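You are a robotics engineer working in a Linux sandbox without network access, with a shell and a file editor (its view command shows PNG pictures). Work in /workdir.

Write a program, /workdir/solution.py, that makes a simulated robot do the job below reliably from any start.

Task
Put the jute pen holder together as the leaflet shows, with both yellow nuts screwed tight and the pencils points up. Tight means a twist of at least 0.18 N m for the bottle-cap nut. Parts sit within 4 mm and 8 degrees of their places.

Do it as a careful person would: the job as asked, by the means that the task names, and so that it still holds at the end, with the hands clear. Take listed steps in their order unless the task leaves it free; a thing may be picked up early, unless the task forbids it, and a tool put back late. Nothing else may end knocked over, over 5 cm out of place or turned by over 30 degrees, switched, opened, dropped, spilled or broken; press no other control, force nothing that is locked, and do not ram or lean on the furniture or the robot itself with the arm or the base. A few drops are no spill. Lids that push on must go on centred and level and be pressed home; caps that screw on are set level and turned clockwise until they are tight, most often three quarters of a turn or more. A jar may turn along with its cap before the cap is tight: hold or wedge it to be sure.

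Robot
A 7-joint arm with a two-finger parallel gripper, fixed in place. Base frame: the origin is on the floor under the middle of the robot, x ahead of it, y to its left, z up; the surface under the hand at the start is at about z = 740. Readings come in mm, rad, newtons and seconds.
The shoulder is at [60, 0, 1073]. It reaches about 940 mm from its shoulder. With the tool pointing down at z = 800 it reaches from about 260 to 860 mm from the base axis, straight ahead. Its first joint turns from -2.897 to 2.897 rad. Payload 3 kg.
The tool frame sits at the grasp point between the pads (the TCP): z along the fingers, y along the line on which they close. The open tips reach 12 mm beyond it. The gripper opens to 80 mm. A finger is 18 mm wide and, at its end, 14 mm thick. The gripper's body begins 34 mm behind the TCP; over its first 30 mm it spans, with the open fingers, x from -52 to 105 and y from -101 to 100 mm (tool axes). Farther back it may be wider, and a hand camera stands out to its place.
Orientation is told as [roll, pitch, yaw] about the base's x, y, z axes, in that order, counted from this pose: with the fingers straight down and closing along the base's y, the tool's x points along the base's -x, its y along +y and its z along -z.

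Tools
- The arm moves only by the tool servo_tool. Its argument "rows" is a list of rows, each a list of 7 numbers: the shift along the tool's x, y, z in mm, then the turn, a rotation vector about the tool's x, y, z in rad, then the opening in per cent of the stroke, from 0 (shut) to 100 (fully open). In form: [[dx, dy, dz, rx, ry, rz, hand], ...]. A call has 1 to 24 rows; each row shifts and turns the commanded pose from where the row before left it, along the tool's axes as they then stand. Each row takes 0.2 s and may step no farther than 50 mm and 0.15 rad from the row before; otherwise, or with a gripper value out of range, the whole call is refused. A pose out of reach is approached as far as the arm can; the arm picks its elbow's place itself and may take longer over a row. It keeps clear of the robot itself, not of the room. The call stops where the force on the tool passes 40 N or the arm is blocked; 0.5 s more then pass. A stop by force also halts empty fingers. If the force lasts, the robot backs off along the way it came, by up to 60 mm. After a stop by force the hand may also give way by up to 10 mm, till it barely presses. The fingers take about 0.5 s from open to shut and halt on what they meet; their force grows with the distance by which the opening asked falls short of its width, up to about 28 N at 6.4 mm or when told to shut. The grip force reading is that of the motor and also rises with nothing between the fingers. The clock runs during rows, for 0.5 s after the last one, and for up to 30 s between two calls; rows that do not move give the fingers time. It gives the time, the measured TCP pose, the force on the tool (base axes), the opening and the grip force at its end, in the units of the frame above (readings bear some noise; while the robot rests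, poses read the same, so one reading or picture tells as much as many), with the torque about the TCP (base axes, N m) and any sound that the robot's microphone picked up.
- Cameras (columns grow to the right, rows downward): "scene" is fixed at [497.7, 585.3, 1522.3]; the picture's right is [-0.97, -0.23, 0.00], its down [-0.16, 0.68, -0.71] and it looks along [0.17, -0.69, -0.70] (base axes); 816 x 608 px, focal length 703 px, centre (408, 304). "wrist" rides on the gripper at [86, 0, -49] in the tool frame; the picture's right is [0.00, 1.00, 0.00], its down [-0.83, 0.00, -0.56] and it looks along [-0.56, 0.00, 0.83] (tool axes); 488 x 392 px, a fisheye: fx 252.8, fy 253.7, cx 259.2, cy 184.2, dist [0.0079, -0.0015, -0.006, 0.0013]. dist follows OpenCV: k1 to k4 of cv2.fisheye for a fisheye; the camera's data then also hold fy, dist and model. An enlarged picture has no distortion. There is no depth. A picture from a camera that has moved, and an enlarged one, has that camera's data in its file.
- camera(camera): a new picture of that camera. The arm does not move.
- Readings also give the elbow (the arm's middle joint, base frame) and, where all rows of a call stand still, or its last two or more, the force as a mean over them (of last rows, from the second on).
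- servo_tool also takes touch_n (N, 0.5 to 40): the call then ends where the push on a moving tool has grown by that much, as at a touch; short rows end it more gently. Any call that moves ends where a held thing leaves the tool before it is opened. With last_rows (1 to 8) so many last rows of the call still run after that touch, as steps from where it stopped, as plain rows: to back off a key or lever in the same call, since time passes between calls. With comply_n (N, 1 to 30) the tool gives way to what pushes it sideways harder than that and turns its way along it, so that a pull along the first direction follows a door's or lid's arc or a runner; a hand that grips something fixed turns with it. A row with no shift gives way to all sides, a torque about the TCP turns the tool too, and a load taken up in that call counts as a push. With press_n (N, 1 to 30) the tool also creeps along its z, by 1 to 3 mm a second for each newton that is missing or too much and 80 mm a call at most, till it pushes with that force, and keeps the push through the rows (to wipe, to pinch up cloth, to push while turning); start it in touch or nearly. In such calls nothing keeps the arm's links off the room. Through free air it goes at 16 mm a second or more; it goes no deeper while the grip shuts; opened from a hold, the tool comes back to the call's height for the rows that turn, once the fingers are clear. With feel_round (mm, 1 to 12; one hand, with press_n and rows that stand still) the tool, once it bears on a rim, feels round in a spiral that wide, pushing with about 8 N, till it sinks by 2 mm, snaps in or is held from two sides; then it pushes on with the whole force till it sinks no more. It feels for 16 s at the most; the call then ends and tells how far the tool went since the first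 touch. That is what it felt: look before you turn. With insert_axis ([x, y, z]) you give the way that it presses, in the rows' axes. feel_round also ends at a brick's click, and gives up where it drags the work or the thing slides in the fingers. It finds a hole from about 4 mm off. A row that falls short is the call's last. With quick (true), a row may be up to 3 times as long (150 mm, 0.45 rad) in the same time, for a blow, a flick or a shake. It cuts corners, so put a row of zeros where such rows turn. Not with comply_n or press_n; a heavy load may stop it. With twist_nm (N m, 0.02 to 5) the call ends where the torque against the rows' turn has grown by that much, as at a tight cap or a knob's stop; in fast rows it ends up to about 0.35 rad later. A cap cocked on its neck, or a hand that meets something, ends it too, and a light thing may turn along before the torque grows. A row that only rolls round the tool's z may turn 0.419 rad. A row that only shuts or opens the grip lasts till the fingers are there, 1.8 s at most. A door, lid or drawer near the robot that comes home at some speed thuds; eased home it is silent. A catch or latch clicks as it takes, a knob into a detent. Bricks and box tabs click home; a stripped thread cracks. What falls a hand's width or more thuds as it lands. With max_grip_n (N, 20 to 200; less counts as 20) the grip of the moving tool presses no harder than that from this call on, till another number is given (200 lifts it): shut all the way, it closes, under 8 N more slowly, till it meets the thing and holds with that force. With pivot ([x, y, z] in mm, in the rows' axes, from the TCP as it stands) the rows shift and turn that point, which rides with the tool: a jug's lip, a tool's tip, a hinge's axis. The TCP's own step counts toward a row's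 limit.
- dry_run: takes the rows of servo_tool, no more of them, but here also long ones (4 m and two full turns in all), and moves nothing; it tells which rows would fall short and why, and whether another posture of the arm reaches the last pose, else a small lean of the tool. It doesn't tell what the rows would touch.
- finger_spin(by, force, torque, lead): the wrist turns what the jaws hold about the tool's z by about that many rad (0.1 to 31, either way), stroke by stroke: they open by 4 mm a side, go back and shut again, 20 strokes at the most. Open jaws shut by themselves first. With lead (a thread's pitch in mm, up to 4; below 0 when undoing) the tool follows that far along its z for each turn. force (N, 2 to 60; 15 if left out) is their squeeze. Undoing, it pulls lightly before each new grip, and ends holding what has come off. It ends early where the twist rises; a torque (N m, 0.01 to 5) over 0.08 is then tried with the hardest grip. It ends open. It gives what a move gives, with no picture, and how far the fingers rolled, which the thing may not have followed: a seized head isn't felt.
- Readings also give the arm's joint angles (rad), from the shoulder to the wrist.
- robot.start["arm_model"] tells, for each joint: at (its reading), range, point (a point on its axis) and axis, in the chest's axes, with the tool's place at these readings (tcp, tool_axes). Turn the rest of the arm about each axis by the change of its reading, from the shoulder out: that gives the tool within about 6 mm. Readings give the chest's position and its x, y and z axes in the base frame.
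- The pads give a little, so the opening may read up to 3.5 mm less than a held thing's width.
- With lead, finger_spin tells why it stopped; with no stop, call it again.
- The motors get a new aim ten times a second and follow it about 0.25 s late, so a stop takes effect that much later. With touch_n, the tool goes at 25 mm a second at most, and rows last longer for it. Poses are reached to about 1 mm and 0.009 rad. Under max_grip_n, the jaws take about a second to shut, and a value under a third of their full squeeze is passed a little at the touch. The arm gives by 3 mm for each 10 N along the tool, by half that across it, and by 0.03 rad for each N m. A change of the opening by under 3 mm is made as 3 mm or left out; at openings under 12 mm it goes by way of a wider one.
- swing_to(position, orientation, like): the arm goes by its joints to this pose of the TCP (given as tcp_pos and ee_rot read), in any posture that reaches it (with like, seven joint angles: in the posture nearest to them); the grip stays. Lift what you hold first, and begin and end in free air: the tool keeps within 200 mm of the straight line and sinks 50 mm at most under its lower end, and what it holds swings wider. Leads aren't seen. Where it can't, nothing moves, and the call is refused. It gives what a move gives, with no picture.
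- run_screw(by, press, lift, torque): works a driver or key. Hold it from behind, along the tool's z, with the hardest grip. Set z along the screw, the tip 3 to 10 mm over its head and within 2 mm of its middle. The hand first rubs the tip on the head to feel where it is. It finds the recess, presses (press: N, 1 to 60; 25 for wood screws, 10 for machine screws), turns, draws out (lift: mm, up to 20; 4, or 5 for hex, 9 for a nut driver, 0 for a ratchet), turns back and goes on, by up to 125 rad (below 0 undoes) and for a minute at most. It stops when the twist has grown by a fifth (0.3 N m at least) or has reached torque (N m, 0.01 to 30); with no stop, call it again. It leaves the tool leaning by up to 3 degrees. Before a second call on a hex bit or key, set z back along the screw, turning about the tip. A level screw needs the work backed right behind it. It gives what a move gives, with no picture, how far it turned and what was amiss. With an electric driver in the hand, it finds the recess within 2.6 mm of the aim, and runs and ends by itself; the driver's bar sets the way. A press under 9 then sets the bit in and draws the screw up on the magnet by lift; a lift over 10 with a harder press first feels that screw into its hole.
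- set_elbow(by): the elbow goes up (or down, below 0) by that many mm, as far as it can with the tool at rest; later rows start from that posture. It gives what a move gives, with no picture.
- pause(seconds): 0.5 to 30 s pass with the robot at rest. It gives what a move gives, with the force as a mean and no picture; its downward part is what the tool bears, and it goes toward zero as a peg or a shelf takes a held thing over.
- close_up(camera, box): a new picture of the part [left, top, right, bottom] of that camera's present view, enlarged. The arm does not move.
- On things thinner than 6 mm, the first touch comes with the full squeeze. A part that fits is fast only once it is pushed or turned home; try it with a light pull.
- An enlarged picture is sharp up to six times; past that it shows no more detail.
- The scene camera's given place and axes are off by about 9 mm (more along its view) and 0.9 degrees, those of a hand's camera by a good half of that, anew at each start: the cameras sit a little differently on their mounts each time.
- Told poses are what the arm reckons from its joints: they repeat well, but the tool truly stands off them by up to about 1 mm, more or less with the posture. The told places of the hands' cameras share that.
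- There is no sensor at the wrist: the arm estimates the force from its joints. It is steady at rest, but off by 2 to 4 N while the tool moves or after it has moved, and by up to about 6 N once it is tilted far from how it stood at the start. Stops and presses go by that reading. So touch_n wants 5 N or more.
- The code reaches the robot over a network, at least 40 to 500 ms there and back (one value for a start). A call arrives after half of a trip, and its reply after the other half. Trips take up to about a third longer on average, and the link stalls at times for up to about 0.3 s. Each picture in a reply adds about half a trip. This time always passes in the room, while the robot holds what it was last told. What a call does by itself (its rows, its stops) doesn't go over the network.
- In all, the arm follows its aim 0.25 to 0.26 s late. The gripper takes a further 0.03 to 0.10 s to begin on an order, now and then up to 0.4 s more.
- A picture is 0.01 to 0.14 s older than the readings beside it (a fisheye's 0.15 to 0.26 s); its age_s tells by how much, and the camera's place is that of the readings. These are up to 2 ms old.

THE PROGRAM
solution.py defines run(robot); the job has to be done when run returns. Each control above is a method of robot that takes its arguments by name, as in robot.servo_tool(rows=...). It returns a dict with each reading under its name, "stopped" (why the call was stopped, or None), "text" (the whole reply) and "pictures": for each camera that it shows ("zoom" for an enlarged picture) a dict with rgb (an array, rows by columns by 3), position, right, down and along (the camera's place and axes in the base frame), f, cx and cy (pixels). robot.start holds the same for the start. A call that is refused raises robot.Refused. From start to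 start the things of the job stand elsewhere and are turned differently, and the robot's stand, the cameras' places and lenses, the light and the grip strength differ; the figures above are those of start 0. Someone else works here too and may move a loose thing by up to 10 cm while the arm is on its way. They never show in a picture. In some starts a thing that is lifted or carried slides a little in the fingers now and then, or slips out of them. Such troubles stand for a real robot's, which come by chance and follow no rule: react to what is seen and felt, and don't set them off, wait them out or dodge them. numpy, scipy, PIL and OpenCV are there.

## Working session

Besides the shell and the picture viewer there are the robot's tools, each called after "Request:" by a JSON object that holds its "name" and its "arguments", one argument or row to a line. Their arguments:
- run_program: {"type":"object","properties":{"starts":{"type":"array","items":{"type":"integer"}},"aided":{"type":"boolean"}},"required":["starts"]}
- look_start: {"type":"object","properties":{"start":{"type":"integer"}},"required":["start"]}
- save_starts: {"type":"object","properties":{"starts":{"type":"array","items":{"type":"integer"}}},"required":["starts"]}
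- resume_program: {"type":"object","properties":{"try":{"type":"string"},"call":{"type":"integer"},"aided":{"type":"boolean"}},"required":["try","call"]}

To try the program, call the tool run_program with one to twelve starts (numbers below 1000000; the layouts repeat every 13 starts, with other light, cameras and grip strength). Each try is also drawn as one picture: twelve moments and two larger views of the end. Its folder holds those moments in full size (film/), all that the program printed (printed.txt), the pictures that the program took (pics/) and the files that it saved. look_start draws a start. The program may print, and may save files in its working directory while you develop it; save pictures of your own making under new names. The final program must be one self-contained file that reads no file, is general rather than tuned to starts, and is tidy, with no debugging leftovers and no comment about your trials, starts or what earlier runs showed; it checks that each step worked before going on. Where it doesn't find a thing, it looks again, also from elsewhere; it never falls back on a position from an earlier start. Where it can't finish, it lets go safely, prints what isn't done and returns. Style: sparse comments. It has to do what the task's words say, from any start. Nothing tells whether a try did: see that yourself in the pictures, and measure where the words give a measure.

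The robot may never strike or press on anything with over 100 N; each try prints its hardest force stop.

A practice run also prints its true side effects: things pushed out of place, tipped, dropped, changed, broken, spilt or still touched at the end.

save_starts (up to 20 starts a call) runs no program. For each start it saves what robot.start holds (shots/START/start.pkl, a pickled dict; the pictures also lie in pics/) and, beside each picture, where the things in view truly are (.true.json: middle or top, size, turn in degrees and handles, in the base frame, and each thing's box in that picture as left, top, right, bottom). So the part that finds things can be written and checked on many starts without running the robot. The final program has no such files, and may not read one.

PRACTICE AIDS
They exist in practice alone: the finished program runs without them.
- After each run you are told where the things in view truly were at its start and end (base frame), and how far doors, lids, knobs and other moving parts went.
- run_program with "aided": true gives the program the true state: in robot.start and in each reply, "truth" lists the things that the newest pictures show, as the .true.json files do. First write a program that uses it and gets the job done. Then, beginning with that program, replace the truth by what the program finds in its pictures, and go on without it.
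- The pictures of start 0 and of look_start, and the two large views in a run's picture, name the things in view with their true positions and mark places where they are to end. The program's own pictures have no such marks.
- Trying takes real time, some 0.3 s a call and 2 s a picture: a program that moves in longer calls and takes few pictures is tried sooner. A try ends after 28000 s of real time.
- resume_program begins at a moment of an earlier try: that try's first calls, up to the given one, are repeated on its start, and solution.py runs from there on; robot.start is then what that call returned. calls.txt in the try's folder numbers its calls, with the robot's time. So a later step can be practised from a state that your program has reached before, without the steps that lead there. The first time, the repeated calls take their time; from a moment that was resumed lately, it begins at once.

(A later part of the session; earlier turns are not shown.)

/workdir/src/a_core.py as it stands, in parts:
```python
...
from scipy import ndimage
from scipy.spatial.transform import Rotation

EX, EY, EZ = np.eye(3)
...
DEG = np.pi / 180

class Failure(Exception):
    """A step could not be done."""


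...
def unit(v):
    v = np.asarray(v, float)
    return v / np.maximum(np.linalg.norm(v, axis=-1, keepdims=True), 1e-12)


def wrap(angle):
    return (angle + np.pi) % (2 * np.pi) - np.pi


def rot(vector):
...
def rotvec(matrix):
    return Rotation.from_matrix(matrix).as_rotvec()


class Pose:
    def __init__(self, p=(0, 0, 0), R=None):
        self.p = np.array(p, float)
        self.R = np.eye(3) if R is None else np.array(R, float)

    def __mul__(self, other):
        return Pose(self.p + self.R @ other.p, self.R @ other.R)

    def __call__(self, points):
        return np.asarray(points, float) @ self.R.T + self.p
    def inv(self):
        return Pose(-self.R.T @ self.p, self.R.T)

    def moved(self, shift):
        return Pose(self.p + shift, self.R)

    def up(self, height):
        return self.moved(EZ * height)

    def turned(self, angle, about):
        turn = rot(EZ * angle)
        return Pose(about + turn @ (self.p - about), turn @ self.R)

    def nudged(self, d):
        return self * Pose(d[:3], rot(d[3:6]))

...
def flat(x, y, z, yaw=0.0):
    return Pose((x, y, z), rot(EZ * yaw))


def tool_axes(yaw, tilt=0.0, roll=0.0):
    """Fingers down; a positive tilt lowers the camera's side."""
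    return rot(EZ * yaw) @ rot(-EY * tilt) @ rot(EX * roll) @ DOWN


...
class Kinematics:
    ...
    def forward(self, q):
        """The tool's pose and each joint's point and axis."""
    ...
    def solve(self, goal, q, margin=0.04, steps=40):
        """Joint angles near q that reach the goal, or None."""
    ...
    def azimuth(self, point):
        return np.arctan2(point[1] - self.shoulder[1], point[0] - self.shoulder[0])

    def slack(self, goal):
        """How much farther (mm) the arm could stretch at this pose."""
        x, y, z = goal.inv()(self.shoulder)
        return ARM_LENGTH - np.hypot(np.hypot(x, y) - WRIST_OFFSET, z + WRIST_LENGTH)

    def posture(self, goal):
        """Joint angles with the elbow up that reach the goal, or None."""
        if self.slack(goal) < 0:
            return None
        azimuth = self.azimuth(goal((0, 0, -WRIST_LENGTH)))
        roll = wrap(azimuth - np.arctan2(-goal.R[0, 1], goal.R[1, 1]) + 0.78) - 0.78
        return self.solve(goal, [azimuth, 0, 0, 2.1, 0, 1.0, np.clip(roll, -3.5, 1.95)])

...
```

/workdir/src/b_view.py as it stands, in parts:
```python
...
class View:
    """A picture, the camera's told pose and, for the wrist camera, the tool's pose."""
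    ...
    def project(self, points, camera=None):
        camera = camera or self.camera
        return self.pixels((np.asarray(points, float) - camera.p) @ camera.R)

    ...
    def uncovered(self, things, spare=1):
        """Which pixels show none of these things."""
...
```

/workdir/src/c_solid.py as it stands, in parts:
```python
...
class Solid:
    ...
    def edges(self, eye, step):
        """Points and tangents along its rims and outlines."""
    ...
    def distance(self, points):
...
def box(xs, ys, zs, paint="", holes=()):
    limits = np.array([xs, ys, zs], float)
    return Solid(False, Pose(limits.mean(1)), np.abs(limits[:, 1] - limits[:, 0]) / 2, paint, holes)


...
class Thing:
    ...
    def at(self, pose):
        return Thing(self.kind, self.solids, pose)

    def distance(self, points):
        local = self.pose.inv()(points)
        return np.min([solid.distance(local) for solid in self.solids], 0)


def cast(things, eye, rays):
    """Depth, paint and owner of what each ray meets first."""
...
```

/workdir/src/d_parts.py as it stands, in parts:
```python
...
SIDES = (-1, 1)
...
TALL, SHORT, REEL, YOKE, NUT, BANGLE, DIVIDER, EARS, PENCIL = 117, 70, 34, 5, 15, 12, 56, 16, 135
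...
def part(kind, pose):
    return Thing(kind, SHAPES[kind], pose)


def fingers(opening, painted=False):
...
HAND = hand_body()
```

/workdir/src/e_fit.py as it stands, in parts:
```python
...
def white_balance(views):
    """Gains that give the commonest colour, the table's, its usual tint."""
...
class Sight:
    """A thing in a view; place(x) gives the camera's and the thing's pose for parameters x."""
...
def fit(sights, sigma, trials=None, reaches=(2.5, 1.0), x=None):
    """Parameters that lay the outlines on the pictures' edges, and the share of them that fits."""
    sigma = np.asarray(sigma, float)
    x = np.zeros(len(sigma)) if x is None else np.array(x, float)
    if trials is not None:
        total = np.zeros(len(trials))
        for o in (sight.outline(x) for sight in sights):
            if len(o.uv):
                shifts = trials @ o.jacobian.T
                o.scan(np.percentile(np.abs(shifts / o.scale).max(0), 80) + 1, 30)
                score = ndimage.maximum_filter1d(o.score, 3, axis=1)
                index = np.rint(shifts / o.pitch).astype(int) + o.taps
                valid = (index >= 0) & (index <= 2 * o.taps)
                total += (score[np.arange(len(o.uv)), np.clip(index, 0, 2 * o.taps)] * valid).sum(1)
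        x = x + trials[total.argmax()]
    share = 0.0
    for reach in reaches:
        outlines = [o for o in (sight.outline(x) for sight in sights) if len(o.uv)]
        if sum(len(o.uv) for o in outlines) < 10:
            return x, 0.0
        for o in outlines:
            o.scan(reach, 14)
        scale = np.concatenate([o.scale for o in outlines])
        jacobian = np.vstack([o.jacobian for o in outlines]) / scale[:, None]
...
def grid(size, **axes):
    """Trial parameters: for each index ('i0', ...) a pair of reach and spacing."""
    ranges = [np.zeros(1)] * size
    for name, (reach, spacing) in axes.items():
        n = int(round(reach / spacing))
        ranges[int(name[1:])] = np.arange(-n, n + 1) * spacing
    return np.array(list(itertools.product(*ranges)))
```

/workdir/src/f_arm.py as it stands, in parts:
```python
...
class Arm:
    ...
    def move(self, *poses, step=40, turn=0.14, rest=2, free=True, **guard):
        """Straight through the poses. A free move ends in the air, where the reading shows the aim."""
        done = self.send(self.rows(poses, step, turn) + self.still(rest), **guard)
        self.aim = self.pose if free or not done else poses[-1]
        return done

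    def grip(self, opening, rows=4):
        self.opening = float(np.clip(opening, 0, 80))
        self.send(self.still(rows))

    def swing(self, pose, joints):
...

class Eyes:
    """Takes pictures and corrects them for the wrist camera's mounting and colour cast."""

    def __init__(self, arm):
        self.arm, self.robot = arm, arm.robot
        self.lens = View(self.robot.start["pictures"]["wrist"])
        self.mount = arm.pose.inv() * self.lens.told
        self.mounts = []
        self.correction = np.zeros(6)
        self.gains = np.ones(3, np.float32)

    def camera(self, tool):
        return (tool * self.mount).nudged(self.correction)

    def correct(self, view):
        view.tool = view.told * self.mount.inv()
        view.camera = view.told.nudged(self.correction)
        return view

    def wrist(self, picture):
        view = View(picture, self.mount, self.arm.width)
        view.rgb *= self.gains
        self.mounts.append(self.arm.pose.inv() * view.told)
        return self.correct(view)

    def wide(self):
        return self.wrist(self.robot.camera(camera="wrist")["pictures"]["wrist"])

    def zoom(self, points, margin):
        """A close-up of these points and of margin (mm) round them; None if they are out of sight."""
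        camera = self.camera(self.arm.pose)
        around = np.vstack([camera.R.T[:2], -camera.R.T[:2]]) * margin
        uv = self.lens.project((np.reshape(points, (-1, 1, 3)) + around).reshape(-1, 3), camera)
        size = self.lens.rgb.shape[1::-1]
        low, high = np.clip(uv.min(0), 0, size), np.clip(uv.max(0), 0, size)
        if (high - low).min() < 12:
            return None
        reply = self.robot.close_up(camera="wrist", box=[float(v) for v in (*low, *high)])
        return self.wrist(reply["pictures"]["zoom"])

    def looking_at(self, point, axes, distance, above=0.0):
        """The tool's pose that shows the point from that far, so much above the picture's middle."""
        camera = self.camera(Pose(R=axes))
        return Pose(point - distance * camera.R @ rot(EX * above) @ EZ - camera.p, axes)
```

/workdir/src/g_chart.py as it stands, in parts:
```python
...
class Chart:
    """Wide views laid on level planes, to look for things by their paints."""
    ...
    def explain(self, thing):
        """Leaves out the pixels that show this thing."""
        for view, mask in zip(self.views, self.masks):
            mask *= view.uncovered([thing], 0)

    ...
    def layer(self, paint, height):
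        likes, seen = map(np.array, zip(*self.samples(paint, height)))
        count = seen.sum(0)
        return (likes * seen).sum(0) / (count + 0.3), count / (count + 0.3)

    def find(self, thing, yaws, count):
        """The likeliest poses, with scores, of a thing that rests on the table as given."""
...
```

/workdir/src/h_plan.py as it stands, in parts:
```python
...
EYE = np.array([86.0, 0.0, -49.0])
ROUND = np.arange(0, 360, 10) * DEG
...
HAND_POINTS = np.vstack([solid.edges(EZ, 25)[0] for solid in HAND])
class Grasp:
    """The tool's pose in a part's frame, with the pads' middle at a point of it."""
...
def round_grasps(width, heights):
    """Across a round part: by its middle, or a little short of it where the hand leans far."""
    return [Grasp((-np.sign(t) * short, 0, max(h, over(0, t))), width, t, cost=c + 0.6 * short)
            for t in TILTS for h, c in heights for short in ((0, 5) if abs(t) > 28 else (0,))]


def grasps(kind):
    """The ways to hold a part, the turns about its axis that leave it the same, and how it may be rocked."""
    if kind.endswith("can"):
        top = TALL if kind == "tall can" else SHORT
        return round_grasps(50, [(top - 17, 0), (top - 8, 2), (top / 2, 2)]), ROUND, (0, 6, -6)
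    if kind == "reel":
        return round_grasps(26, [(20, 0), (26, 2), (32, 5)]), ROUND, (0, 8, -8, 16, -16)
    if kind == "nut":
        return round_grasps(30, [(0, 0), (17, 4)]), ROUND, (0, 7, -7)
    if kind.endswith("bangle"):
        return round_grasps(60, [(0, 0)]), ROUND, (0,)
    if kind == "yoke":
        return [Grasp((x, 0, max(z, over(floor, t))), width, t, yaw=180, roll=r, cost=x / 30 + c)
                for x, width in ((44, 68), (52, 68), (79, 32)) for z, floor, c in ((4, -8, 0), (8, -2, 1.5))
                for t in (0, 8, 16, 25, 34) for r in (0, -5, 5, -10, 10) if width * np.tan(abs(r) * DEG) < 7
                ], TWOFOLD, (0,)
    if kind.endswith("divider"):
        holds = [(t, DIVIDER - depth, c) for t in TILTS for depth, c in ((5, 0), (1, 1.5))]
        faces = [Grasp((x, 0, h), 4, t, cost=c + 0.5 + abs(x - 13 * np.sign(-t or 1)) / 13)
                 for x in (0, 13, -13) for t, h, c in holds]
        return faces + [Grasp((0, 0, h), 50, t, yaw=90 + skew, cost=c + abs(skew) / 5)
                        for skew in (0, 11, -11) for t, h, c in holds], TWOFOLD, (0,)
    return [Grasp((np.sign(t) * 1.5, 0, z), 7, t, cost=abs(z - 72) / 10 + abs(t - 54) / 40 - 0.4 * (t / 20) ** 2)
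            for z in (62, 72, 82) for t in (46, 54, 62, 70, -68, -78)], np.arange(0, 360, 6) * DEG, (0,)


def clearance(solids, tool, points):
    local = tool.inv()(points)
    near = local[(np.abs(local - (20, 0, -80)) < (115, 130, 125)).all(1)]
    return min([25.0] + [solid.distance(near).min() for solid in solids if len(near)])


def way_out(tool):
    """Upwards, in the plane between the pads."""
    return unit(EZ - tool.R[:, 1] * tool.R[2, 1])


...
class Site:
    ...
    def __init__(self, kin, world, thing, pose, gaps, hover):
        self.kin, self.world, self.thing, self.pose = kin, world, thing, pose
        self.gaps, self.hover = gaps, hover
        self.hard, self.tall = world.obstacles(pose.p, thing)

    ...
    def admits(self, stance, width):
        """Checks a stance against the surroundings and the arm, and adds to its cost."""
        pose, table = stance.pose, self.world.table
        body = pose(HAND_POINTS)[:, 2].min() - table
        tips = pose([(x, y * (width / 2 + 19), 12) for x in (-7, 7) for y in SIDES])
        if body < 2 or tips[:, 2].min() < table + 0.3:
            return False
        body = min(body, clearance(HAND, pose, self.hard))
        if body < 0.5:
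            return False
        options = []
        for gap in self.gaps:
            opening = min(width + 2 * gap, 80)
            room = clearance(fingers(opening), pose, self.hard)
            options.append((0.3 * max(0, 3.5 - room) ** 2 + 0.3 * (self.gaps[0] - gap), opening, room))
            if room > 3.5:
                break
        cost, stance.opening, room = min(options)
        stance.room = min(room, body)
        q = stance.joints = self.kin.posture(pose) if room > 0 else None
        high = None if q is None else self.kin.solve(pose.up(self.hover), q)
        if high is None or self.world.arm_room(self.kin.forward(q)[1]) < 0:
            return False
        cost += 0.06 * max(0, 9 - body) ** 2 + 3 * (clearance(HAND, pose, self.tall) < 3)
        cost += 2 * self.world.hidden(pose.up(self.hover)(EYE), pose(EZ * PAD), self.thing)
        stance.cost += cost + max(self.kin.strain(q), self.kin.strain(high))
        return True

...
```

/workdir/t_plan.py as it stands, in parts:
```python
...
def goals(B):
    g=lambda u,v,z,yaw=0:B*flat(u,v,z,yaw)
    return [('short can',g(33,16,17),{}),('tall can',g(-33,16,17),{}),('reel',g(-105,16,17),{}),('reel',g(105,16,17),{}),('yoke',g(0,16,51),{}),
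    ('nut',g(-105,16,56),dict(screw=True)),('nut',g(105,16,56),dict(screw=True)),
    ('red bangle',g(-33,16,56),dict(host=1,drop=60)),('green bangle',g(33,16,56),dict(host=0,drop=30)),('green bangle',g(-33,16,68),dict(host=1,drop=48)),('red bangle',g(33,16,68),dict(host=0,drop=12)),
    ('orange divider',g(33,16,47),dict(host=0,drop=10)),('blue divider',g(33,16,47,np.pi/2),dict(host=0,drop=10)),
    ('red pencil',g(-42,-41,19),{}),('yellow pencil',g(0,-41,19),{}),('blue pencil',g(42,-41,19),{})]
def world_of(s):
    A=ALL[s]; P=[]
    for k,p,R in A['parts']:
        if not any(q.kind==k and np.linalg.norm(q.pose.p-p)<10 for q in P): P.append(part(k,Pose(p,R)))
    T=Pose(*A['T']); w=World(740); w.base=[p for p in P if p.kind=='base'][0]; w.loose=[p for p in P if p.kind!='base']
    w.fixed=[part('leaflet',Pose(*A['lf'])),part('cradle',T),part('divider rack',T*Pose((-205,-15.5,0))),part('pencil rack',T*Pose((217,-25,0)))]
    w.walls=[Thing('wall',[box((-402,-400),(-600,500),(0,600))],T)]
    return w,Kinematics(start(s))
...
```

```bash
cd /workdir; python - <<'E'
def sub(p,a,b):
    s=open(p).read(); assert a in s,(p,a); open(p,'w').write(s.replace(a,b))
sub('src/a_core.py','''class Failure(Exception):
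    """A step could not be done."""
''','''class Setback(Exception):
    """Something went wrong that another attempt may put right."""
''')
sub('src/a_core.py','''class Pose:
''','''def angle_between(a, b):
    return np.linalg.norm(rotvec(a.R.T @ b.R))


class Pose:
''')
sub('src/e_fit.py','''        x = x + trials[total.argmax()]
''','''        x = x + trials[(total * np.exp(-((trials / sigma) ** 2).sum(1) / 60)).argmax()]
''')
s=open('src/f_arm.py').read()
s=s[:s.index('class Eyes:')]+'''class Eyes:
    """Takes pictures and corrects them for the wrist camera's mounting and colour cast."""

    def __init__(self, arm):
        self.arm, self.robot = arm, arm.robot
        self.lens = View(self.robot.start["pictures"]["wrist"])
        self.mount, self.pictures = arm.pose.inv() * self.lens.told, 1
        self.correction = np.zeros(6)
        self.gains = np.ones(3, np.float32)

    def camera(self, tool):
        return (tool * self.mount).nudged(self.correction)

    def correct(self, view):
        view.camera = view.told.nudged(self.correction)
        if view.dist is not None:
            view.clear = view.uncovered([view.hand])
        return view

    def wrist(self, picture):
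        view = View(picture)
        view.rgb *= self.gains
        self.pictures += 1
        off = (self.arm.pose * self.mount).inv() * view.told
        self.mount = self.mount.nudged(np.r_[off.p, rotvec(off.R)] / self.pictures)
        view.tool, view.width = view.told * self.mount.inv(), self.arm.width
        view.hand = Thing("hand", HAND + fingers(view.width), view.tool)
        return self.correct(view)

    def wide(self):
        return self.wrist(self.robot.camera(camera="wrist")["pictures"]["wrist"])

    def zoom(self, points, margin):
        """A close-up of these points and of margin (mm) round them."""
        camera = self.camera(self.arm.pose)
        around = np.vstack([camera.R.T[:2], -camera.R.T[:2]]) * margin
        uv = self.lens.project((np.reshape(points, (-1, 1, 3)) + around).reshape(-1, 3), camera)
        size = self.lens.rgb.shape[1::-1]
        low, high = np.clip(uv.min(0), 0, size), np.clip(uv.max(0), 0, size)
        if (high - low).min() < 12:
            return self.wide()
        reply = self.robot.close_up(camera="wrist", box=[float(v) for v in (*low, *high)])
        return self.wrist(reply["pictures"]["zoom"])

    def looking_at(self, point, axes, distance):
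        """The tool's pose that shows the point from that far, clear of the fingers."""
        camera = self.camera(Pose(R=axes))
        return Pose(point - distance * camera.R @ rot(EX * 8 * DEG) @ EZ - camera.p, axes)
'''
open('src/f_arm.py','w').write(s)
sub('src/h_plan.py','''        return round_grasps(30, [(0, 0), (17, 4)]), ROUND, (0, 7, -7)''','''        return round_grasps(30, [(0, 0), (17, 4)]), ROUND, (0, 7, -7, 14, -14)''')
sub('src/h_plan.py','''    return [Grasp((np.sign(t) * 1.5, 0, z), 7, t, cost=abs(z - 72) / 10 + abs(t - 54) / 40 - 0.4 * (t / 20) ** 2)
            for z in (62, 72, 82) for t in (46, 54, 62, 70, -68, -78)], np.arange(0, 360, 6) * DEG, (0,)''',
'''    return [Grasp((np.sign(t) * high, 0, z), 7, t, cost=c + abs(z - 72) / 10 + abs(t - 54) / 40 - 0.4 * (t / 20) ** 2)
            for z in (62, 72, 82) for high, c in ((1.5, 0), (4, 1)) for t in (46, 54, 62, 70, -68, -78)
            ], np.arange(0, 360, 6) * DEG, (0,)''')
sub('src/h_plan.py','''        self.hard, self.tall = world.obstacles(pose.p, thing)''','''        self.hard, self.low, self.tall = world.obstacles(pose.p, thing)''')
sub('src/h_plan.py','''            room = clearance(fingers(opening), pose, self.hard)''','''            room = min(clearance(fingers(opening), pose.moved(way_out(pose) * h), self.hard) for h in (0, 9))''')
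sub('src/h_plan.py','''        cost += 0.06 * max(0, 9 - body) ** 2 + 3 * (clearance(HAND, pose, self.tall) < 3)
''','''        cost += 0.06 * max(0, 9 - body) ** 2 + 3 * (clearance(HAND, pose, self.tall) < 3)
        cost += 6 * (clearance(HAND + fingers(stance.opening), pose, self.low) < 3)
''')
E
cat > src/g_world.py <<'E'


# ---------------------------------------------------------------- what stands where

class Skyline:
    """How high things stand at and near each place."""

    def __init__(self, points, table):
        heights = np.full((400, 400), float(table))
        np.maximum.at(heights, self.cells(points), points[:, 2])
        self.heights = ndimage.maximum_filter(heights, 7)

    @staticmethod
    def cells(points):
        return tuple(np.clip(points[:, :2] // 6 + 200, 0, 399).astype(int).T)

    def room(self, points):
        return (points[:, 2] - self.heights[self.cells(points)]).min()


class World:
    def __init__(self, table):
        self.table = table
        self.base = None
        self.loose, self.fitted, self.fixed, self.walls = [], [], [], []
        self.clutter = self.bare = np.zeros((0, 2))

    def things(self, *without):
        everything = [self.base, *self.fitted, *self.loose, *self.fixed]
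        return [thing for thing in everything if thing and not any(thing is other for other in without)]

    def around(self, point, *without):
        return [thing for thing in self.things(*without) if thing.distance(point) < 130]

    def move_base(self, pose):
        shift = pose * self.base.pose.inv()
        for thing in (self.base, *self.fitted):
            thing.pose = shift * thing.pose

    def obstacles(self, point, *without, reach=300):
        """Points of what surely stands near a point, and of how low and how high unknown things may stand."""
        layers = [np.column_stack([self.clutter, np.full(len(self.clutter), self.table + h)]) for h in (24, 53)]
        known = np.vstack([np.zeros((0, 3)), *(thing.points() for thing in self.things(*without) + self.walls)])
        return [p[np.linalg.norm(p[:, :2] - point[:2], axis=1) < reach] for p in (known, *layers)]

    def skyline(self):
        return Skyline(np.vstack(self.obstacles(np.zeros(3), reach=np.inf)), self.table)

    def arm_room(self, joints):
        """How far wrist and forearm keep from the walls and the leaflet."""
        points = np.linspace(joints[3], joints[5], 5)
        big = self.walls + [thing for thing in self.fixed if thing.kind == "leaflet"]
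        return min([100] + [thing.distance(points).min() - 70 for thing in big])

    def hidden(self, eye, points, *without):
        """The share of these points that other things hide."""
        away = np.reshape(points, (-1, 3)) - eye
        return np.mean(cast(self.things(*without), eye, unit(away))[0] < np.linalg.norm(away, axis=1) - 3)

    def free_spot(self, near, shoulder, *without):
        """A bare place on the table that is easy to reach."""
        taken = np.vstack(self.obstacles(near, *without, reach=np.inf))[:, :2]
        room = cKDTree(taken).query(self.bare)[0]
        radius = np.linalg.norm(self.bare - shoulder[:2], axis=1)
        cost = np.linalg.norm(self.bare - near[:2], axis=1) + 5 * np.maximum(np.abs(radius - 550) - 120, 0)
        return np.r_[self.bare[(cost + 20 * np.maximum(95 - room, 0)).argmin()], self.table]
E
cat > src/i_move.py <<'E'


# ---------------------------------------------------------------- getting about

class Mover:
    """Takes the hand, and what it holds, from place to place without touching anything."""

    def __init__(self, arm, eyes, world):
        self.arm, self.kin, self.eyes, self.world = arm, arm.kin, eyes, world
        self.held, self.held_width = None, 0

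    def outline(self):
        """Points on the hand and its load, in the tool's frame."""
        points = [HAND_POINTS, *(solid.edges(EZ, 25)[0] for solid in fingers(self.arm.width))]
        return np.vstack(points + ([self.held.points()[::7]] if self.held else []))

    def check_grip(self):
        if self.held and self.arm.width < max(self.held_width - 7, 0.3 * self.held_width):
            raise Setback(f"the {self.held.kind} slipped out")

    def attempt(self, *poses, **options):
        done = self.arm.move(*poses, **options)
        self.check_grip()
        return done

    def go(self, *poses, **options):
        if not self.attempt(*poses, **options):
            raise Setback("the way was blocked")

    def raised(self, pose, joints, level, points):
        """The pose lifted till its lowest point is at that level, and drawn in if the reach asks for it."""
        high = pose.up(max(0, self.world.table + level - pose(points)[:, 2].min()))
        if high.p[2] > pose.p[2]:
            high = high.moved(unit(self.kin.shoulder - high.p) * (1, 1, 0) * max(0, 3 - self.kin.slack(high)))
        return high, self.kin.solve(high, joints)

    def sweep(self, a, b):
        return [self.kin.forward(q) for q in np.linspace(a, b, int(np.abs(b - a).max() / 0.05) + 2)]

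    def route(self, goal, joints, sky, points):
        """Poses and postures to swing through, as low as is safe."""
        tops = [thing.points()[:, 2].max() - self.world.table for thing in self.world.loose]
        for detour in (False, True):
            for level in range(int(max([50] + tops)) + 20, 340, 20):
                stops = [self.raised(self.arm.pose, self.arm.joints, level, points),
                         self.raised(goal, joints, level, points)]
                if detour:
                    inward = stops[1][0].moved(unit(self.kin.shoulder - goal.p) * (200, 200, 0))
                    stops.insert(1, (inward, self.kin.posture(inward)))
                if all(q is not None for _, q in stops) and all(
                        sky.room(pose(points)) > 12 and self.world.arm_room(arm) > -10
                        for (_, a), (_, b) in zip(stops, stops[1:]) for pose, arm, _ in self.sweep(a, b)):
                    return stops
        raise Setback("no free way was found")

    def travel(self, goal, joints=None, opening=None):
        arm = self.arm
        joints = self.kin.posture(goal) if joints is None else self.kin.solve(goal, joints)
        if joints is None:
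            raise Setback("a place is out of reach")
        sky, points, start = self.world.skyline(), self.outline(), arm.pose
        turn = rotvec(start.R.T @ goal.R)
        line = [Pose(start.p + (goal.p - start.p) * t, start.R @ rot(turn * t)) for t in np.linspace(0, 1, 12)]
        rooms = [sky.room(pose(points)) for pose in line]
        slight = np.linalg.norm((goal.p - start.p)[:2]) < 8 and np.linalg.norm(turn) < 0.05
        if np.abs(joints - arm.joints).max() > 0.5 or (min(rooms) < 12 and not slight):
            (first, _), *stops = self.route(goal, joints, sky, points)
            if first.p[2] > start.p[2] + 2:
                self.go(first, step=30, rest=0)
            for pose, q in stops:
                if not arm.swing(pose, q):
                    self.go(*(p for p, _, _ in self.sweep(arm.joints, q)[2:-1:2]), pose)
                self.check_grip()
        arm.opening = opening or arm.opening
        self.go(goal, step=25)

    def vantage(self, points, distance, turn=0, tilt=-10, *without):
        """Goes where the camera sees the points well, as nearly as may be from the given side."""
        points = np.reshape(points, (-1, 3))
        centre, sky, outline = points.mean(0), self.world.skyline(), self.outline()
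        options = []
        for t, lean, far in itertools.product((0, 35, -35, 70, -70, 115, -115, 160), (-20, 0, 18), (0, 60, 130)):
            axes = tool_axes(self.kin.azimuth(centre) + t * DEG, lean * DEG)
            pose = self.eyes.looking_at(centre, axes, distance + far)
            if self.kin.slack(pose) > 10 and sky.room(pose(outline)) > 25:
                hidden = self.world.hidden(pose(EYE), points[::len(points) // 30 + 1], *without)
                options.append((abs(wrap((t - turn) * DEG)) + abs(lean - tilt) / 40 + far / 80 + 4 * hidden, pose))
        for _, pose in sorted(options, key=lambda option: option[0]):
            joints = self.kin.posture(pose)
            if joints is not None and self.world.arm_room(self.kin.forward(joints)[1]) > 10:
                return self.travel(pose, joints)
        raise Setback("a place cannot be looked at")
E
cat > src/j_scout.py <<'E'


# ---------------------------------------------------------------- finding things

LYING = rot(EY * 90 * DEG)
KIT = {"yoke": 1, "base": 1, "tall can": 1, "short can": 1, "orange divider": 1, "blue divider": 1,
       "red pencil": 1, "yellow pencil": 1, "blue pencil": 1, "red bangle": 2, "green bangle": 2, "nut": 2, "reel": 2}
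# places to look down on, in the frame of the yoke on its cradle
OVERVIEWS = ((20, -300), (-220, -300), (-220, -40), (30, -60), (290, 0), (270, -280))


def rests(kind):
    """How a part may lie over the table's origin, with the turns to try: as laid out, then as fallen."""
    half, full, one = np.arange(0, 180, 6) * DEG, np.arange(0, 360, 8) * DEG, [0.0]
    if kind.endswith("pencil"):
        return [(Pose((-PENCIL / 2, 0, z), LYING), np.arange(0, 180, 4) * DEG) for z in (18, 3.5)]
    if kind.endswith("divider"):
        return [(Pose(EZ * 4), half[::2]), (Pose((0, DIVIDER / 2, 2), rot(EX * 90 * DEG)), full)]
    if kind.endswith("can"):
        return [(Pose(), one), (Pose((-(TALL if kind == "tall can" else SHORT) / 2, 0, 25), LYING), full)]
    return {"yoke": [(Pose(EZ * 16), half), (Pose(), half)], "base": [(Pose(), full)],
            "reel": [(Pose(), one), (Pose((-REEL / 2, 0, 13.5), LYING), half[::2])]}.get(kind, [(Pose(), one)])


def middle(thing):
    points = np.vstack([solid.cloud for solid in thing.solids if solid.paint])
    return thing.pose((points.min(0) + points.max(0)) / 2)


def end_for_end(thing):
    return thing.at(thing.pose.turned(np.pi, middle(thing)))


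def match(thing, views, frame, sigma, others, trials=None, reaches=(2.5, 1.2, 0.8), step=1.5):
    """The thing shifted and turned about a frame to fit the views, and how much of its outline fits."""
    relative = frame.inv() * thing.pose
    sights = [Sight(view, thing, lambda x, view=view: (view.camera, frame.nudged(x) * relative),
                    [view.hand, *others], step) for view in views]
    x, share = fit(sights, sigma, trials, reaches)
    return thing.at(frame.nudged(x) * relative), share


class Scout:
    """Finds the parts and keeps the world up to date."""

    def __init__(self, arm, eyes, mover, world):
        self.arm, self.eyes, self.mover, self.world = arm, eyes, mover, world
        self.frame = None
        self.refuted = []

    def settle(self, thing, views, reach, *without, height=0.7):
        """Fits a resting thing within reach (mm) of where it is thought to be."""
        centre = middle(thing)
        turns = thing.pose.lean > 0.3 or thing.kind in ("base", "yoke") or thing.kind.endswith("divider")
        turn = reach / np.linalg.norm(thing.points() - centre, axis=1).max() * 0.7 if turns else 1e-4
        trials = grid(6, i0=(reach, reach / 8), i1=(reach, reach / 8), i5=(turn * turns, turn / 5))
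        fine = views[0].dist is None
        return match(thing, views, Pose(centre), (reach, reach, height, 1e-3, 1e-3, turn),
                     self.world.around(centre, thing, *without), trials,
                     (2.5, 1.2, 0.8) if fine else (4, 3), 1.5 if fine and thing.kind != "base" else 3)

    def overview(self, spot):
        """A wide picture from well above the leaflet."""
        kin = self.arm.kin
        for tilt in (-20, -8, 4, 16):
            pose = self.eyes.looking_at(spot, tool_axes(kin.azimuth(spot), tilt * DEG), 400)
            pose = pose.up(max(0, self.world.table + 295 - pose.p[2]))
            if kin.slack(pose) > 15 and kin.posture(pose) is not None:
                self.mover.travel(pose, opening=80)
                return [self.eyes.wide()]
        return []

    def first_sight(self):
        """Roughly where the yoke is, from the first pictures or else from a look round."""
        kin, table = self.arm.kin, self.world.table
        pictures = self.arm.robot.start["pictures"]
        scene = View(pictures["scene"])
        scene.clear = np.ones(scene.rgb.shape[:2], bool)
        views = [scene, self.eyes.wrist(pictures["wrist"])]
        heading = kin.azimuth(self.arm.pose.p)
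        for turn in (0, 35, -35, 70, -70, 0):
            found = [Chart([view], table, kin.shoulder, 950).find(part("yoke", Pose(EZ * 16)), np.arange(18) * 10 * DEG, 1)[0]
                     for view in views]
            score, pose = max(found, key=lambda pair: pair[0], default=(0, None))
            if score > 0.25:
                return pose
            views = self.overview(flat(*kin.shoulder[:2], table, heading + turn * DEG)(EX * 480))
        raise Setback("the kit is not to be seen")

    def set_frame(self, yoke):
        frame = flat(*yoke.p[:2], self.world.table, yoke.yaw)
        self.frame = frame.turned(np.pi, frame.p) if frame.inv()(self.arm.kin.shoulder)[1] > 0 else frame

    def calibrate_on_fingers(self, views):
        eyes = self.eyes
        eyes.correction, _ = fit([self.finger_sight(view) for view in views], [5, 5, 5, 0.003, 0.003, 0.003],
                                 grid(6, i0=(9, 0.75), i1=(9, 0.75), i2=(9, 1.5)), (1.5, 0.8))

    @staticmethod
    def finger_sight(view):
        return Sight(view, Thing("fingers", fingers(view.width, True), view.tool),
                     lambda x: (view.told.nudged(x[:6]), view.tool), step=1.0)

    def finger_views(self, opening):
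        self.arm.grip(opening, 2)
        return [self.eyes.zoom(self.arm.pose((0, side * (opening / 2 + 7), 2)), 17) for side in SIDES]

    def calibrate_on_base(self, finger_views):
        """The camera's mounting and the table's height, from the base as seen from all sides."""
        world, base, views = self.world, self.world.base, []
        for turn, tilt in ((0, -20), (0, 18), (70, 0), (-70, 0), (160, 0)):
            self.mover.vantage(base.pose([(u, 0, 25) for u in (-100, 0, 100)]), 245, turn, tilt, base)
            views += [self.eyes.zoom(base.pose((u, 0, 25)), 80) for u in (-65, 65)]
        sights = [Sight(view, base, lambda x, view=view: (view.told.nudged(x[:6]), base.pose.nudged(x[6:])),
                        [view.hand, *world.around(base.pose.p, base)], 3) for view in views]
        sigma = [5, 5, 5, 0.012, 0.012, 0.012, 10, 10, 10, 1e-3, 1e-3, 0.05]
        x, _ = fit(sights, sigma, None, (8, 5, 2.5), np.r_[self.eyes.correction, np.zeros(6)])
        x, share = fit(sights + [self.finger_sight(view) for view in finger_views], sigma, None, (1.5, 1, 0.8), x)
        if share < 0.5:
            raise Setback("the base does not look the same from all sides")
        self.eyes.correction = x[:6]
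        world.table += x[8]

    def chart(self, views, centre, reach, *without):
        chart = Chart(views, self.world.table, centre, reach)
        for thing in self.world.things(*without):
            if thing.solids[0].paint:
                chart.explain(thing)
        return chart

    def candidates(self, chart, kind, ways, near, count):
        """Where things of a kind may be, with their merits, the likeliest first."""
        found = []
        for rest, yaws in ways:
            for score, pose in chart.find(part(kind, rest), yaws, count):
                if score > 0.15:
                    thing, share = self.settle(part(kind, pose), chart.views, 12, height=0.01)
                    centre = middle(thing)
                    if not any(k == kind and np.linalg.norm(centre - p) < 15 for k, p in self.refuted):
                        found.append((score + share - np.linalg.norm(centre - near) / 1500, thing))
        return sorted(found, key=lambda pair: -pair[0])

    def take_stock(self, views, kinds):
        """Fills the world with the likeliest things of these kinds."""
        world = self.world
        world.base, world.loose, world.fixed = None, [], []
        chart = self.chart(views, self.frame((0, -120, 0)), 560)
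        for kind in kinds:
            for _ in range(KIT[kind]):
                found = self.candidates(chart, kind, rests(kind)[:1], self.frame.p, 3)
                if found and found[0][0] > 0.3:
                    thing = found[0][1]
                    chart.explain(thing)
                    if kind == "base":
                        world.base = thing
                    else:
                        world.loose.append(thing)
                    if kind == "yoke":
                        self.set_frame(thing.pose)
                        world.fixed = [part("cradle", self.frame), self.find_leaflet(views)]
                        chart.explain(world.fixed[-1])
        if not world.base or not world.fixed:
            raise Setback("the base or the yoke is not to be seen")
        self.map_table(chart)

    def find_leaflet(self, views):
        guess = self.frame * Pose((0, 100, 0))
        return match(part("leaflet", guess), views, guess, (80, 80, 0.01, 1e-3, 1e-3, 0.3), [],
                     grid(6, i0=(72, 6), i1=(45, 3), i5=(0.24, 0.015)), (8, 4, 3), 5)[0]

    def map_table(self, chart):
        """The wall at the table's far side, the bare wood, and whatever else lies there."""
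        world, frame = self.world, self.frame
        wood, seen = chart.layer("wood", 0)
        places = np.stack([chart.x, chart.y, np.full(wood.shape, world.table)], -1)
        u, v, _ = np.moveaxis(frame.inv()(places), -1, 0)
        side = -np.sign(frame.inv()(self.arm.kin.shoulder)[0])

        def edge(outward, band):
            for reach in range(300, 560, 4):
                strip = band & (np.abs(outward - reach - 12) < 12) & (seen > 0.5)
                if strip.sum() > 50 and wood[strip].mean() < 0.15:
                    return reach
            return 560

        far, front = edge(side * u, np.abs(v + 170) < 170), edge(-v, np.abs(u) < 250)
        world.walls = [Thing("wall", [box((side * (far + 20), side * (far + 22)), (-600, 500), (0, 600))], frame)]
        top = (side * u < far - 10) & (-v < front - 10) & (v < 220) & (seen > 0.5)
        odd = ndimage.binary_opening(top & ((wood < 0.25) | (chart.layer("beech", 24)[0] > 0.4)), iterations=2)
        odd = places[odd][::3]
        world.clutter = odd[np.min([thing.distance(odd) for thing in world.things()], 0) > 16, :2]
        world.bare = places[ndimage.binary_erosion(top, iterations=20) & (wood > 0.5)][::17, :2]

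    def examine_racks(self):
        """A closer look at the pencils and the dividers, which also tells where their racks are."""
        world = self.world
        for name, rack, turn in (("pencil", "pencil rack", 0), ("divider", "divider rack", -35)):
            things = [thing for thing in world.loose if thing.kind.endswith(name)]
            if things:
                points = np.vstack([thing.points()[::40] for thing in things])
                self.mover.vantage(points, 230, turn, 0, *things)
                view = self.eyes.zoom(points, 25)
                for thing in things:
                    thing.pose = self.recognise(thing, [view], 12)[0].pose
                centre = np.mean([thing.pose(EZ * 64.5 * (name == "pencil")) for thing in things], 0)
                world.fixed.append(part(rack, flat(*centre[:2], world.table, self.frame.yaw)))

    def recognise(self, thing, views, reach):
        """Fits a loose thing in close-ups; a long one may lie either way round."""
        ways = [thing, end_for_end(thing)] if thing.pose.lean > 0.3 else [thing]
        return max((self.settle(way, views, reach, thing) for way in ways), key=lambda pair: pair[1])

    def survey(self):
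        world, eyes = self.world, self.eyes
        self.set_frame(self.first_sight())
        views = [view for u, v in OVERVIEWS for view in self.overview(self.frame((u, v, 0)))]
        gains = white_balance(views)
        eyes.gains = eyes.gains * gains
        for view in views:
            view.rgb *= gains
        finger_views = self.finger_views(80) + self.finger_views(30)
        self.calibrate_on_fingers(finger_views)
        self.take_stock([eyes.correct(view) for view in views], list(KIT)[:4])
        self.calibrate_on_base(finger_views)
        self.take_stock([eyes.correct(view) for view in views], KIT)
        self.examine_racks()
E
sed -i 's/^from scipy.spatial.transform import Rotation/from scipy.spatial import cKDTree\nfrom scipy.spatial.transform import Rotation/' src/a_core.py
sed -n 1,40p runs/004_start0/printed.txt | cut -c1-220; sed -n 1,12p runs/007_start13/calls.txt | cut -c1-200
```

```text
[0.63067237 0.         0.21306167]
go[ 620.   20. 1100.] servo_tool 2.4 [620.3, 20.2, 1100.7] [0.63, -0.002, 0.213] F [0.0, -0.8, 1.3] T [-0.21, 0.0, 0.2] 80.2 None
 pause 3.7 [620.3, 20.1, 1100.1] [0.63, -0.002, 0.211] F [0.6, -0.1, 1.0] T [-0.34, 0.05, 0.11] 80.2 None
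go[ 620.   20. 1100.] servo_tool 7.6 [620.2, 19.6, 1100.2] [-0.003, 0.632, -1.365] F [0.0, 1.9, 1.1] T [-0.43, 0.17, -0.04] 80.2 None
 pause 9.0 [620.1, 19.4, 1100.2] [0.0, 0.632, -1.36] F [0.2, 2.0, 1.2] T [-0.42, 0.23, 0.04] 80.2 None
go[ 620.   20. 1100.] servo_tool 13.0 [620.1, 19.9, 1100.2] [0.626, 0.0, 0.216] F [0.0, 0.9, 0.0] T [-0.07, 0.16, 0.23] 0.0 None
 pause 14.4 [620.2, 19.9, 1100.4] [0.627, 0.002, 0.213] F [0.0, 0.6, 0.2] T [-0.06, 0.15, 0.26] 0.0 None
go[ 620.   20. 1100.] servo_tool 18.4 [620.5, 19.7, 1099.8] [-0.005, -0.635, 1.796] F [0.6, 0.4, 1.0] T [-0.31, 0.18, 0.26] 0.0 None
 pause 19.8 [620.4, 19.6, 1099.8] [-0.002, -0.635, 1.791] F [0.5, 0.1, 1.2] T [-0.32, 0.16, 0.25] 0.0 None
go[ 620.   20. 1100.] servo_tool 23.6 [619.9, 20.2, 1100.4] [0.627, 0.002, 0.208] F [-1.0, 2.0, 2.1] T [-0.6, -0.04, 0.04] 0.0 None
go[500. -60. 900.] servo_tool 25.9 [500.8, -60.3, 900.0] [-0.001, 0.002, 0.0] F [0.3, 1.5, 1.4] T [-0.15, 0.15, 0.08] 0.0 None
[0, 0, 0, 0, 0, 0] servo_tool 27.1 [500.5, -60.2, 899.6] [0.001, 0.003, 0.0] F [0.7, 1.3, 1.8] T [-0.05, 0.22, 0.14] 0.0 None
[0.3, 0, 0, 0, 0, 0] servo_tool 28.2 [500.5, -60.2, 899.6] [0.001, 0.003, 0.0] F [0.7, 1.3, 1.9] T [-0.03, 0.22, 0.14] 0.0 None
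[0.3, 0, 0, 0, 0, 0] servo_tool 29.3 [500.5, -60.2, 899.6] [0.001, 0.003, 0.0] F [0.7, 1.3, 1.8] T [-0.05, 0.22, 0.15] 0.0 None
[0.3, 0, 0, 0, 0, 0] servo_tool 30.4 [499.5, -60.5, 899.6] [0.001, 0.003, 0.002] F [1.0, 0.8, 1.0] T [0.05, 0.18, 0.17] 0.0 None
[0.3, 0, 0, 0, 0, 0] servo_tool 31.4 [499.5, -60.4, 899.7] [0.001, 0.003, 0.0] F [1.0, 0.9, 0.9] T [0.04, 0.16, 0.16] 0.0 None
[0.3, 0, 0, 0, 0, 0] servo_tool 32.5 [499.5, -60.4, 899.7] [0.001, 0.003, 0.0] F [1.1, 0.9, 0.9] T [0.04, 0.18, 0.16] 0.0 None
[0.3, 0, 0, 0, 0, 0] servo_tool 33.6 [498.5, -60.7, 899.5] [0.001, 0.003, 0.0] F [1.6, 1.6, 1.2] T [-0.09, 0.19, 0.13] 0.0 None
[0.3, 0, 0, 0, 0, 0] servo_tool 34.8 [498.5, -60.6, 899.5] [0.001, 0.003, 0.0] F [1.7, 1.9, 1.0] T [-0.11, 0.22, 0.12] 0.0 None
[0.3, 0, 0, 0, 0, 0] servo_tool 35.9 [498.5, -60.6, 899.5] [0.001, 0.003, 0.0] F [1.7, 1.9, 1.1] T [-0.12, 0.2, 0.13] 0.0 None
[0, 0.3, 0, 0, 0, 0] servo_tool 37.0 [498.5, -60.6, 899.5] [0.001, 0.003, 0.0] F [1.6, 1.8, 1.2] T [-0.12, 0.21, 0.13] 0.0 None
[0, 0.3, 0, 0, 0, 0] servo_tool 38.2 [498.3, -59.6, 899.6] [0.001, 0.003, 0.002] F [0.9, 1.7, 1.8] T [-0.06, 0.06, 0.18] 0.0 None
[0, 0.3, 0, 0, 0, 0] servo_tool 39.3 [498.3, -59.7, 899.7] [0.001, 0.003, 0.0] F [1.0, 1.8, 1.9] T [-0.06, 0.07, 0.19] 0.0 None
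[0, 0.3, 0, 0, 0, 0] servo_tool 40.4 [498.3, -59.7, 899.7] [0.001, 0.003, 0.002] F [1.0, 1.7, 1.9] T [-0.06, 0.09, 0.2] 0.0 None
[0, 0.3, 0, 0, 0, 0] servo_tool 41.5 [498.0, -58.3, 899.7] [0.001, 0.003, 0.002] F [0.7, 1.5, 2.0] T [0.0, 0.09, 0.19] 0.0 None
[0, 0.3, 0, 0, 0, 0] servo_tool 42.6 [498.1, -58.4, 899.7] [0.001, 0.003, 0.002] F [0.6, 1.4, 2.1] T [0.03, 0.07, 0.21] 0.0 None
[0, 0.3, 0, 0, 0, 0] servo_tool 43.7 [498.1, -58.4, 899.7] [0.001, 0.003, 0.0] F [0.7, 1.6, 2.1] T [0.01, 0.09, 0.17] 0.0 None
[0, 0.3, 0, 0, 0, 0] servo_tool 44.8 [498.0, -57.6, 899.5] [0.001, 0.003, 0.0] F [0.2, 1.8, 1.4] T [-0.07, 0.03, 0.17] 0.0 None
[0, 0, 0, 0, 0.002, 0] servo_tool 45.9 [498.0, -57.6, 899.6] [0.001, 0.003, 0.0] F [0.3, 1.9, 1.4] T [-0.07, 0.05, 0.18] 0.0 None
[0, 0, 0, 0, 0.002, 0] servo_tool 47.0 [498.0, -57.6, 899.6] [0.001, 0.003, 0.0] F [0.3, 1.9, 1.5] T [-0.09, 0.05, 0.19] 0.0 None
[0, 0, 0, 0, 0.002, 0] servo_tool 48.1 [498.0, -57.6, 899.6] [0.001, 0.003, 0.0] F [0.3, 1.9, 1.4] T [-0.1, 0.05, 0.17] 0.0 None
[0, 0, 0, 0, 0.002, 0] servo_tool 49.3 [498.0, -57.6, 899.6] [0.001, 0.003, 0.0] F [0.3, 1.9, 1.4] T [-0.09, 0.06, 0.19] 0.0 None
[0, 0, 0, 0, 0.002, 0] servo_tool 50.4 [498.1, -57.6, 899.5] [0.0, 0.012, 0.0] F [0.2, 1.5, 0.7] T [-0.09, 0.06, 0.13] 0.0 None
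[0, 0, 0, 0, 0.002, 0] servo_tool 51.5 [498.1, -57.6, 899.6] [0.0, 0.012, 0.0] F [0.2, 1.5, 0.7] T [-0.07, 0.07, 0.13] 0.0 None
[0, 20, 0, 0, 0, 0] servo_tool 52.6 [498.1, -38.0, 899.3] [-0.002, 0.012, 0.0] F [0.3, 0.1, 0.9] T [-0.25, -0.02, -0.08] 0.0 None
[0, -20, 0, 0, 0, 0] servo_tool 53.7 [498.3, -58.2, 899.4] [0.0, 0.012, 0.002] F [-0.7, 3.2, 1.2] T [-0.46, -0.11, 0.29] 0.0 None
[0, 20, 0, 0, 0, 0] servo_tool 54.8 [498.3, -37.5, 899.4] [-0.002, 0.012, 0.0] F [0.2, 0.3, 0.6] T [-0.13, 0.09, 0.18] 0.0 None
[0, -20, 0, 0, 0, 0] servo_tool 55.9 [498.2, -58.3, 899.5] [0.0, 0.012, 0.002] F [1.2, 3.0, 1.1] T [-0.59, 0.07, 0.2] 0.0 None
[0, 20, 0, 0, 0, 0] servo_tool 57.0 [497.8, -38.0, 899.5] [-0.002, 0.012, 0.0] F [1.0, 0.7, 1.5] T [-0.16, -0.11, 0.09] 0.0 None
[0, -20, 0, 0, 0, 0] servo_tool 58.1 [498.2, -58.3, 899.6] [0.0, 0.012, 0.002] F [-0.4, 2.9, -0.1] T [-0.42, -0.07, 0.14] 0.0 None
1 2.6 s servo_tool
2 2.7 s camera
3 5.1 s servo_tool
4 6.5 s swing_to
5 7.4 s servo_tool
6 7.5 s camera
7 10.6 s servo_tool
8 10.7 s camera
9 14.2 s servo_tool
10 14.4 s camera
11 17.3 s servo_tool
12 18.7 s swing_to
```

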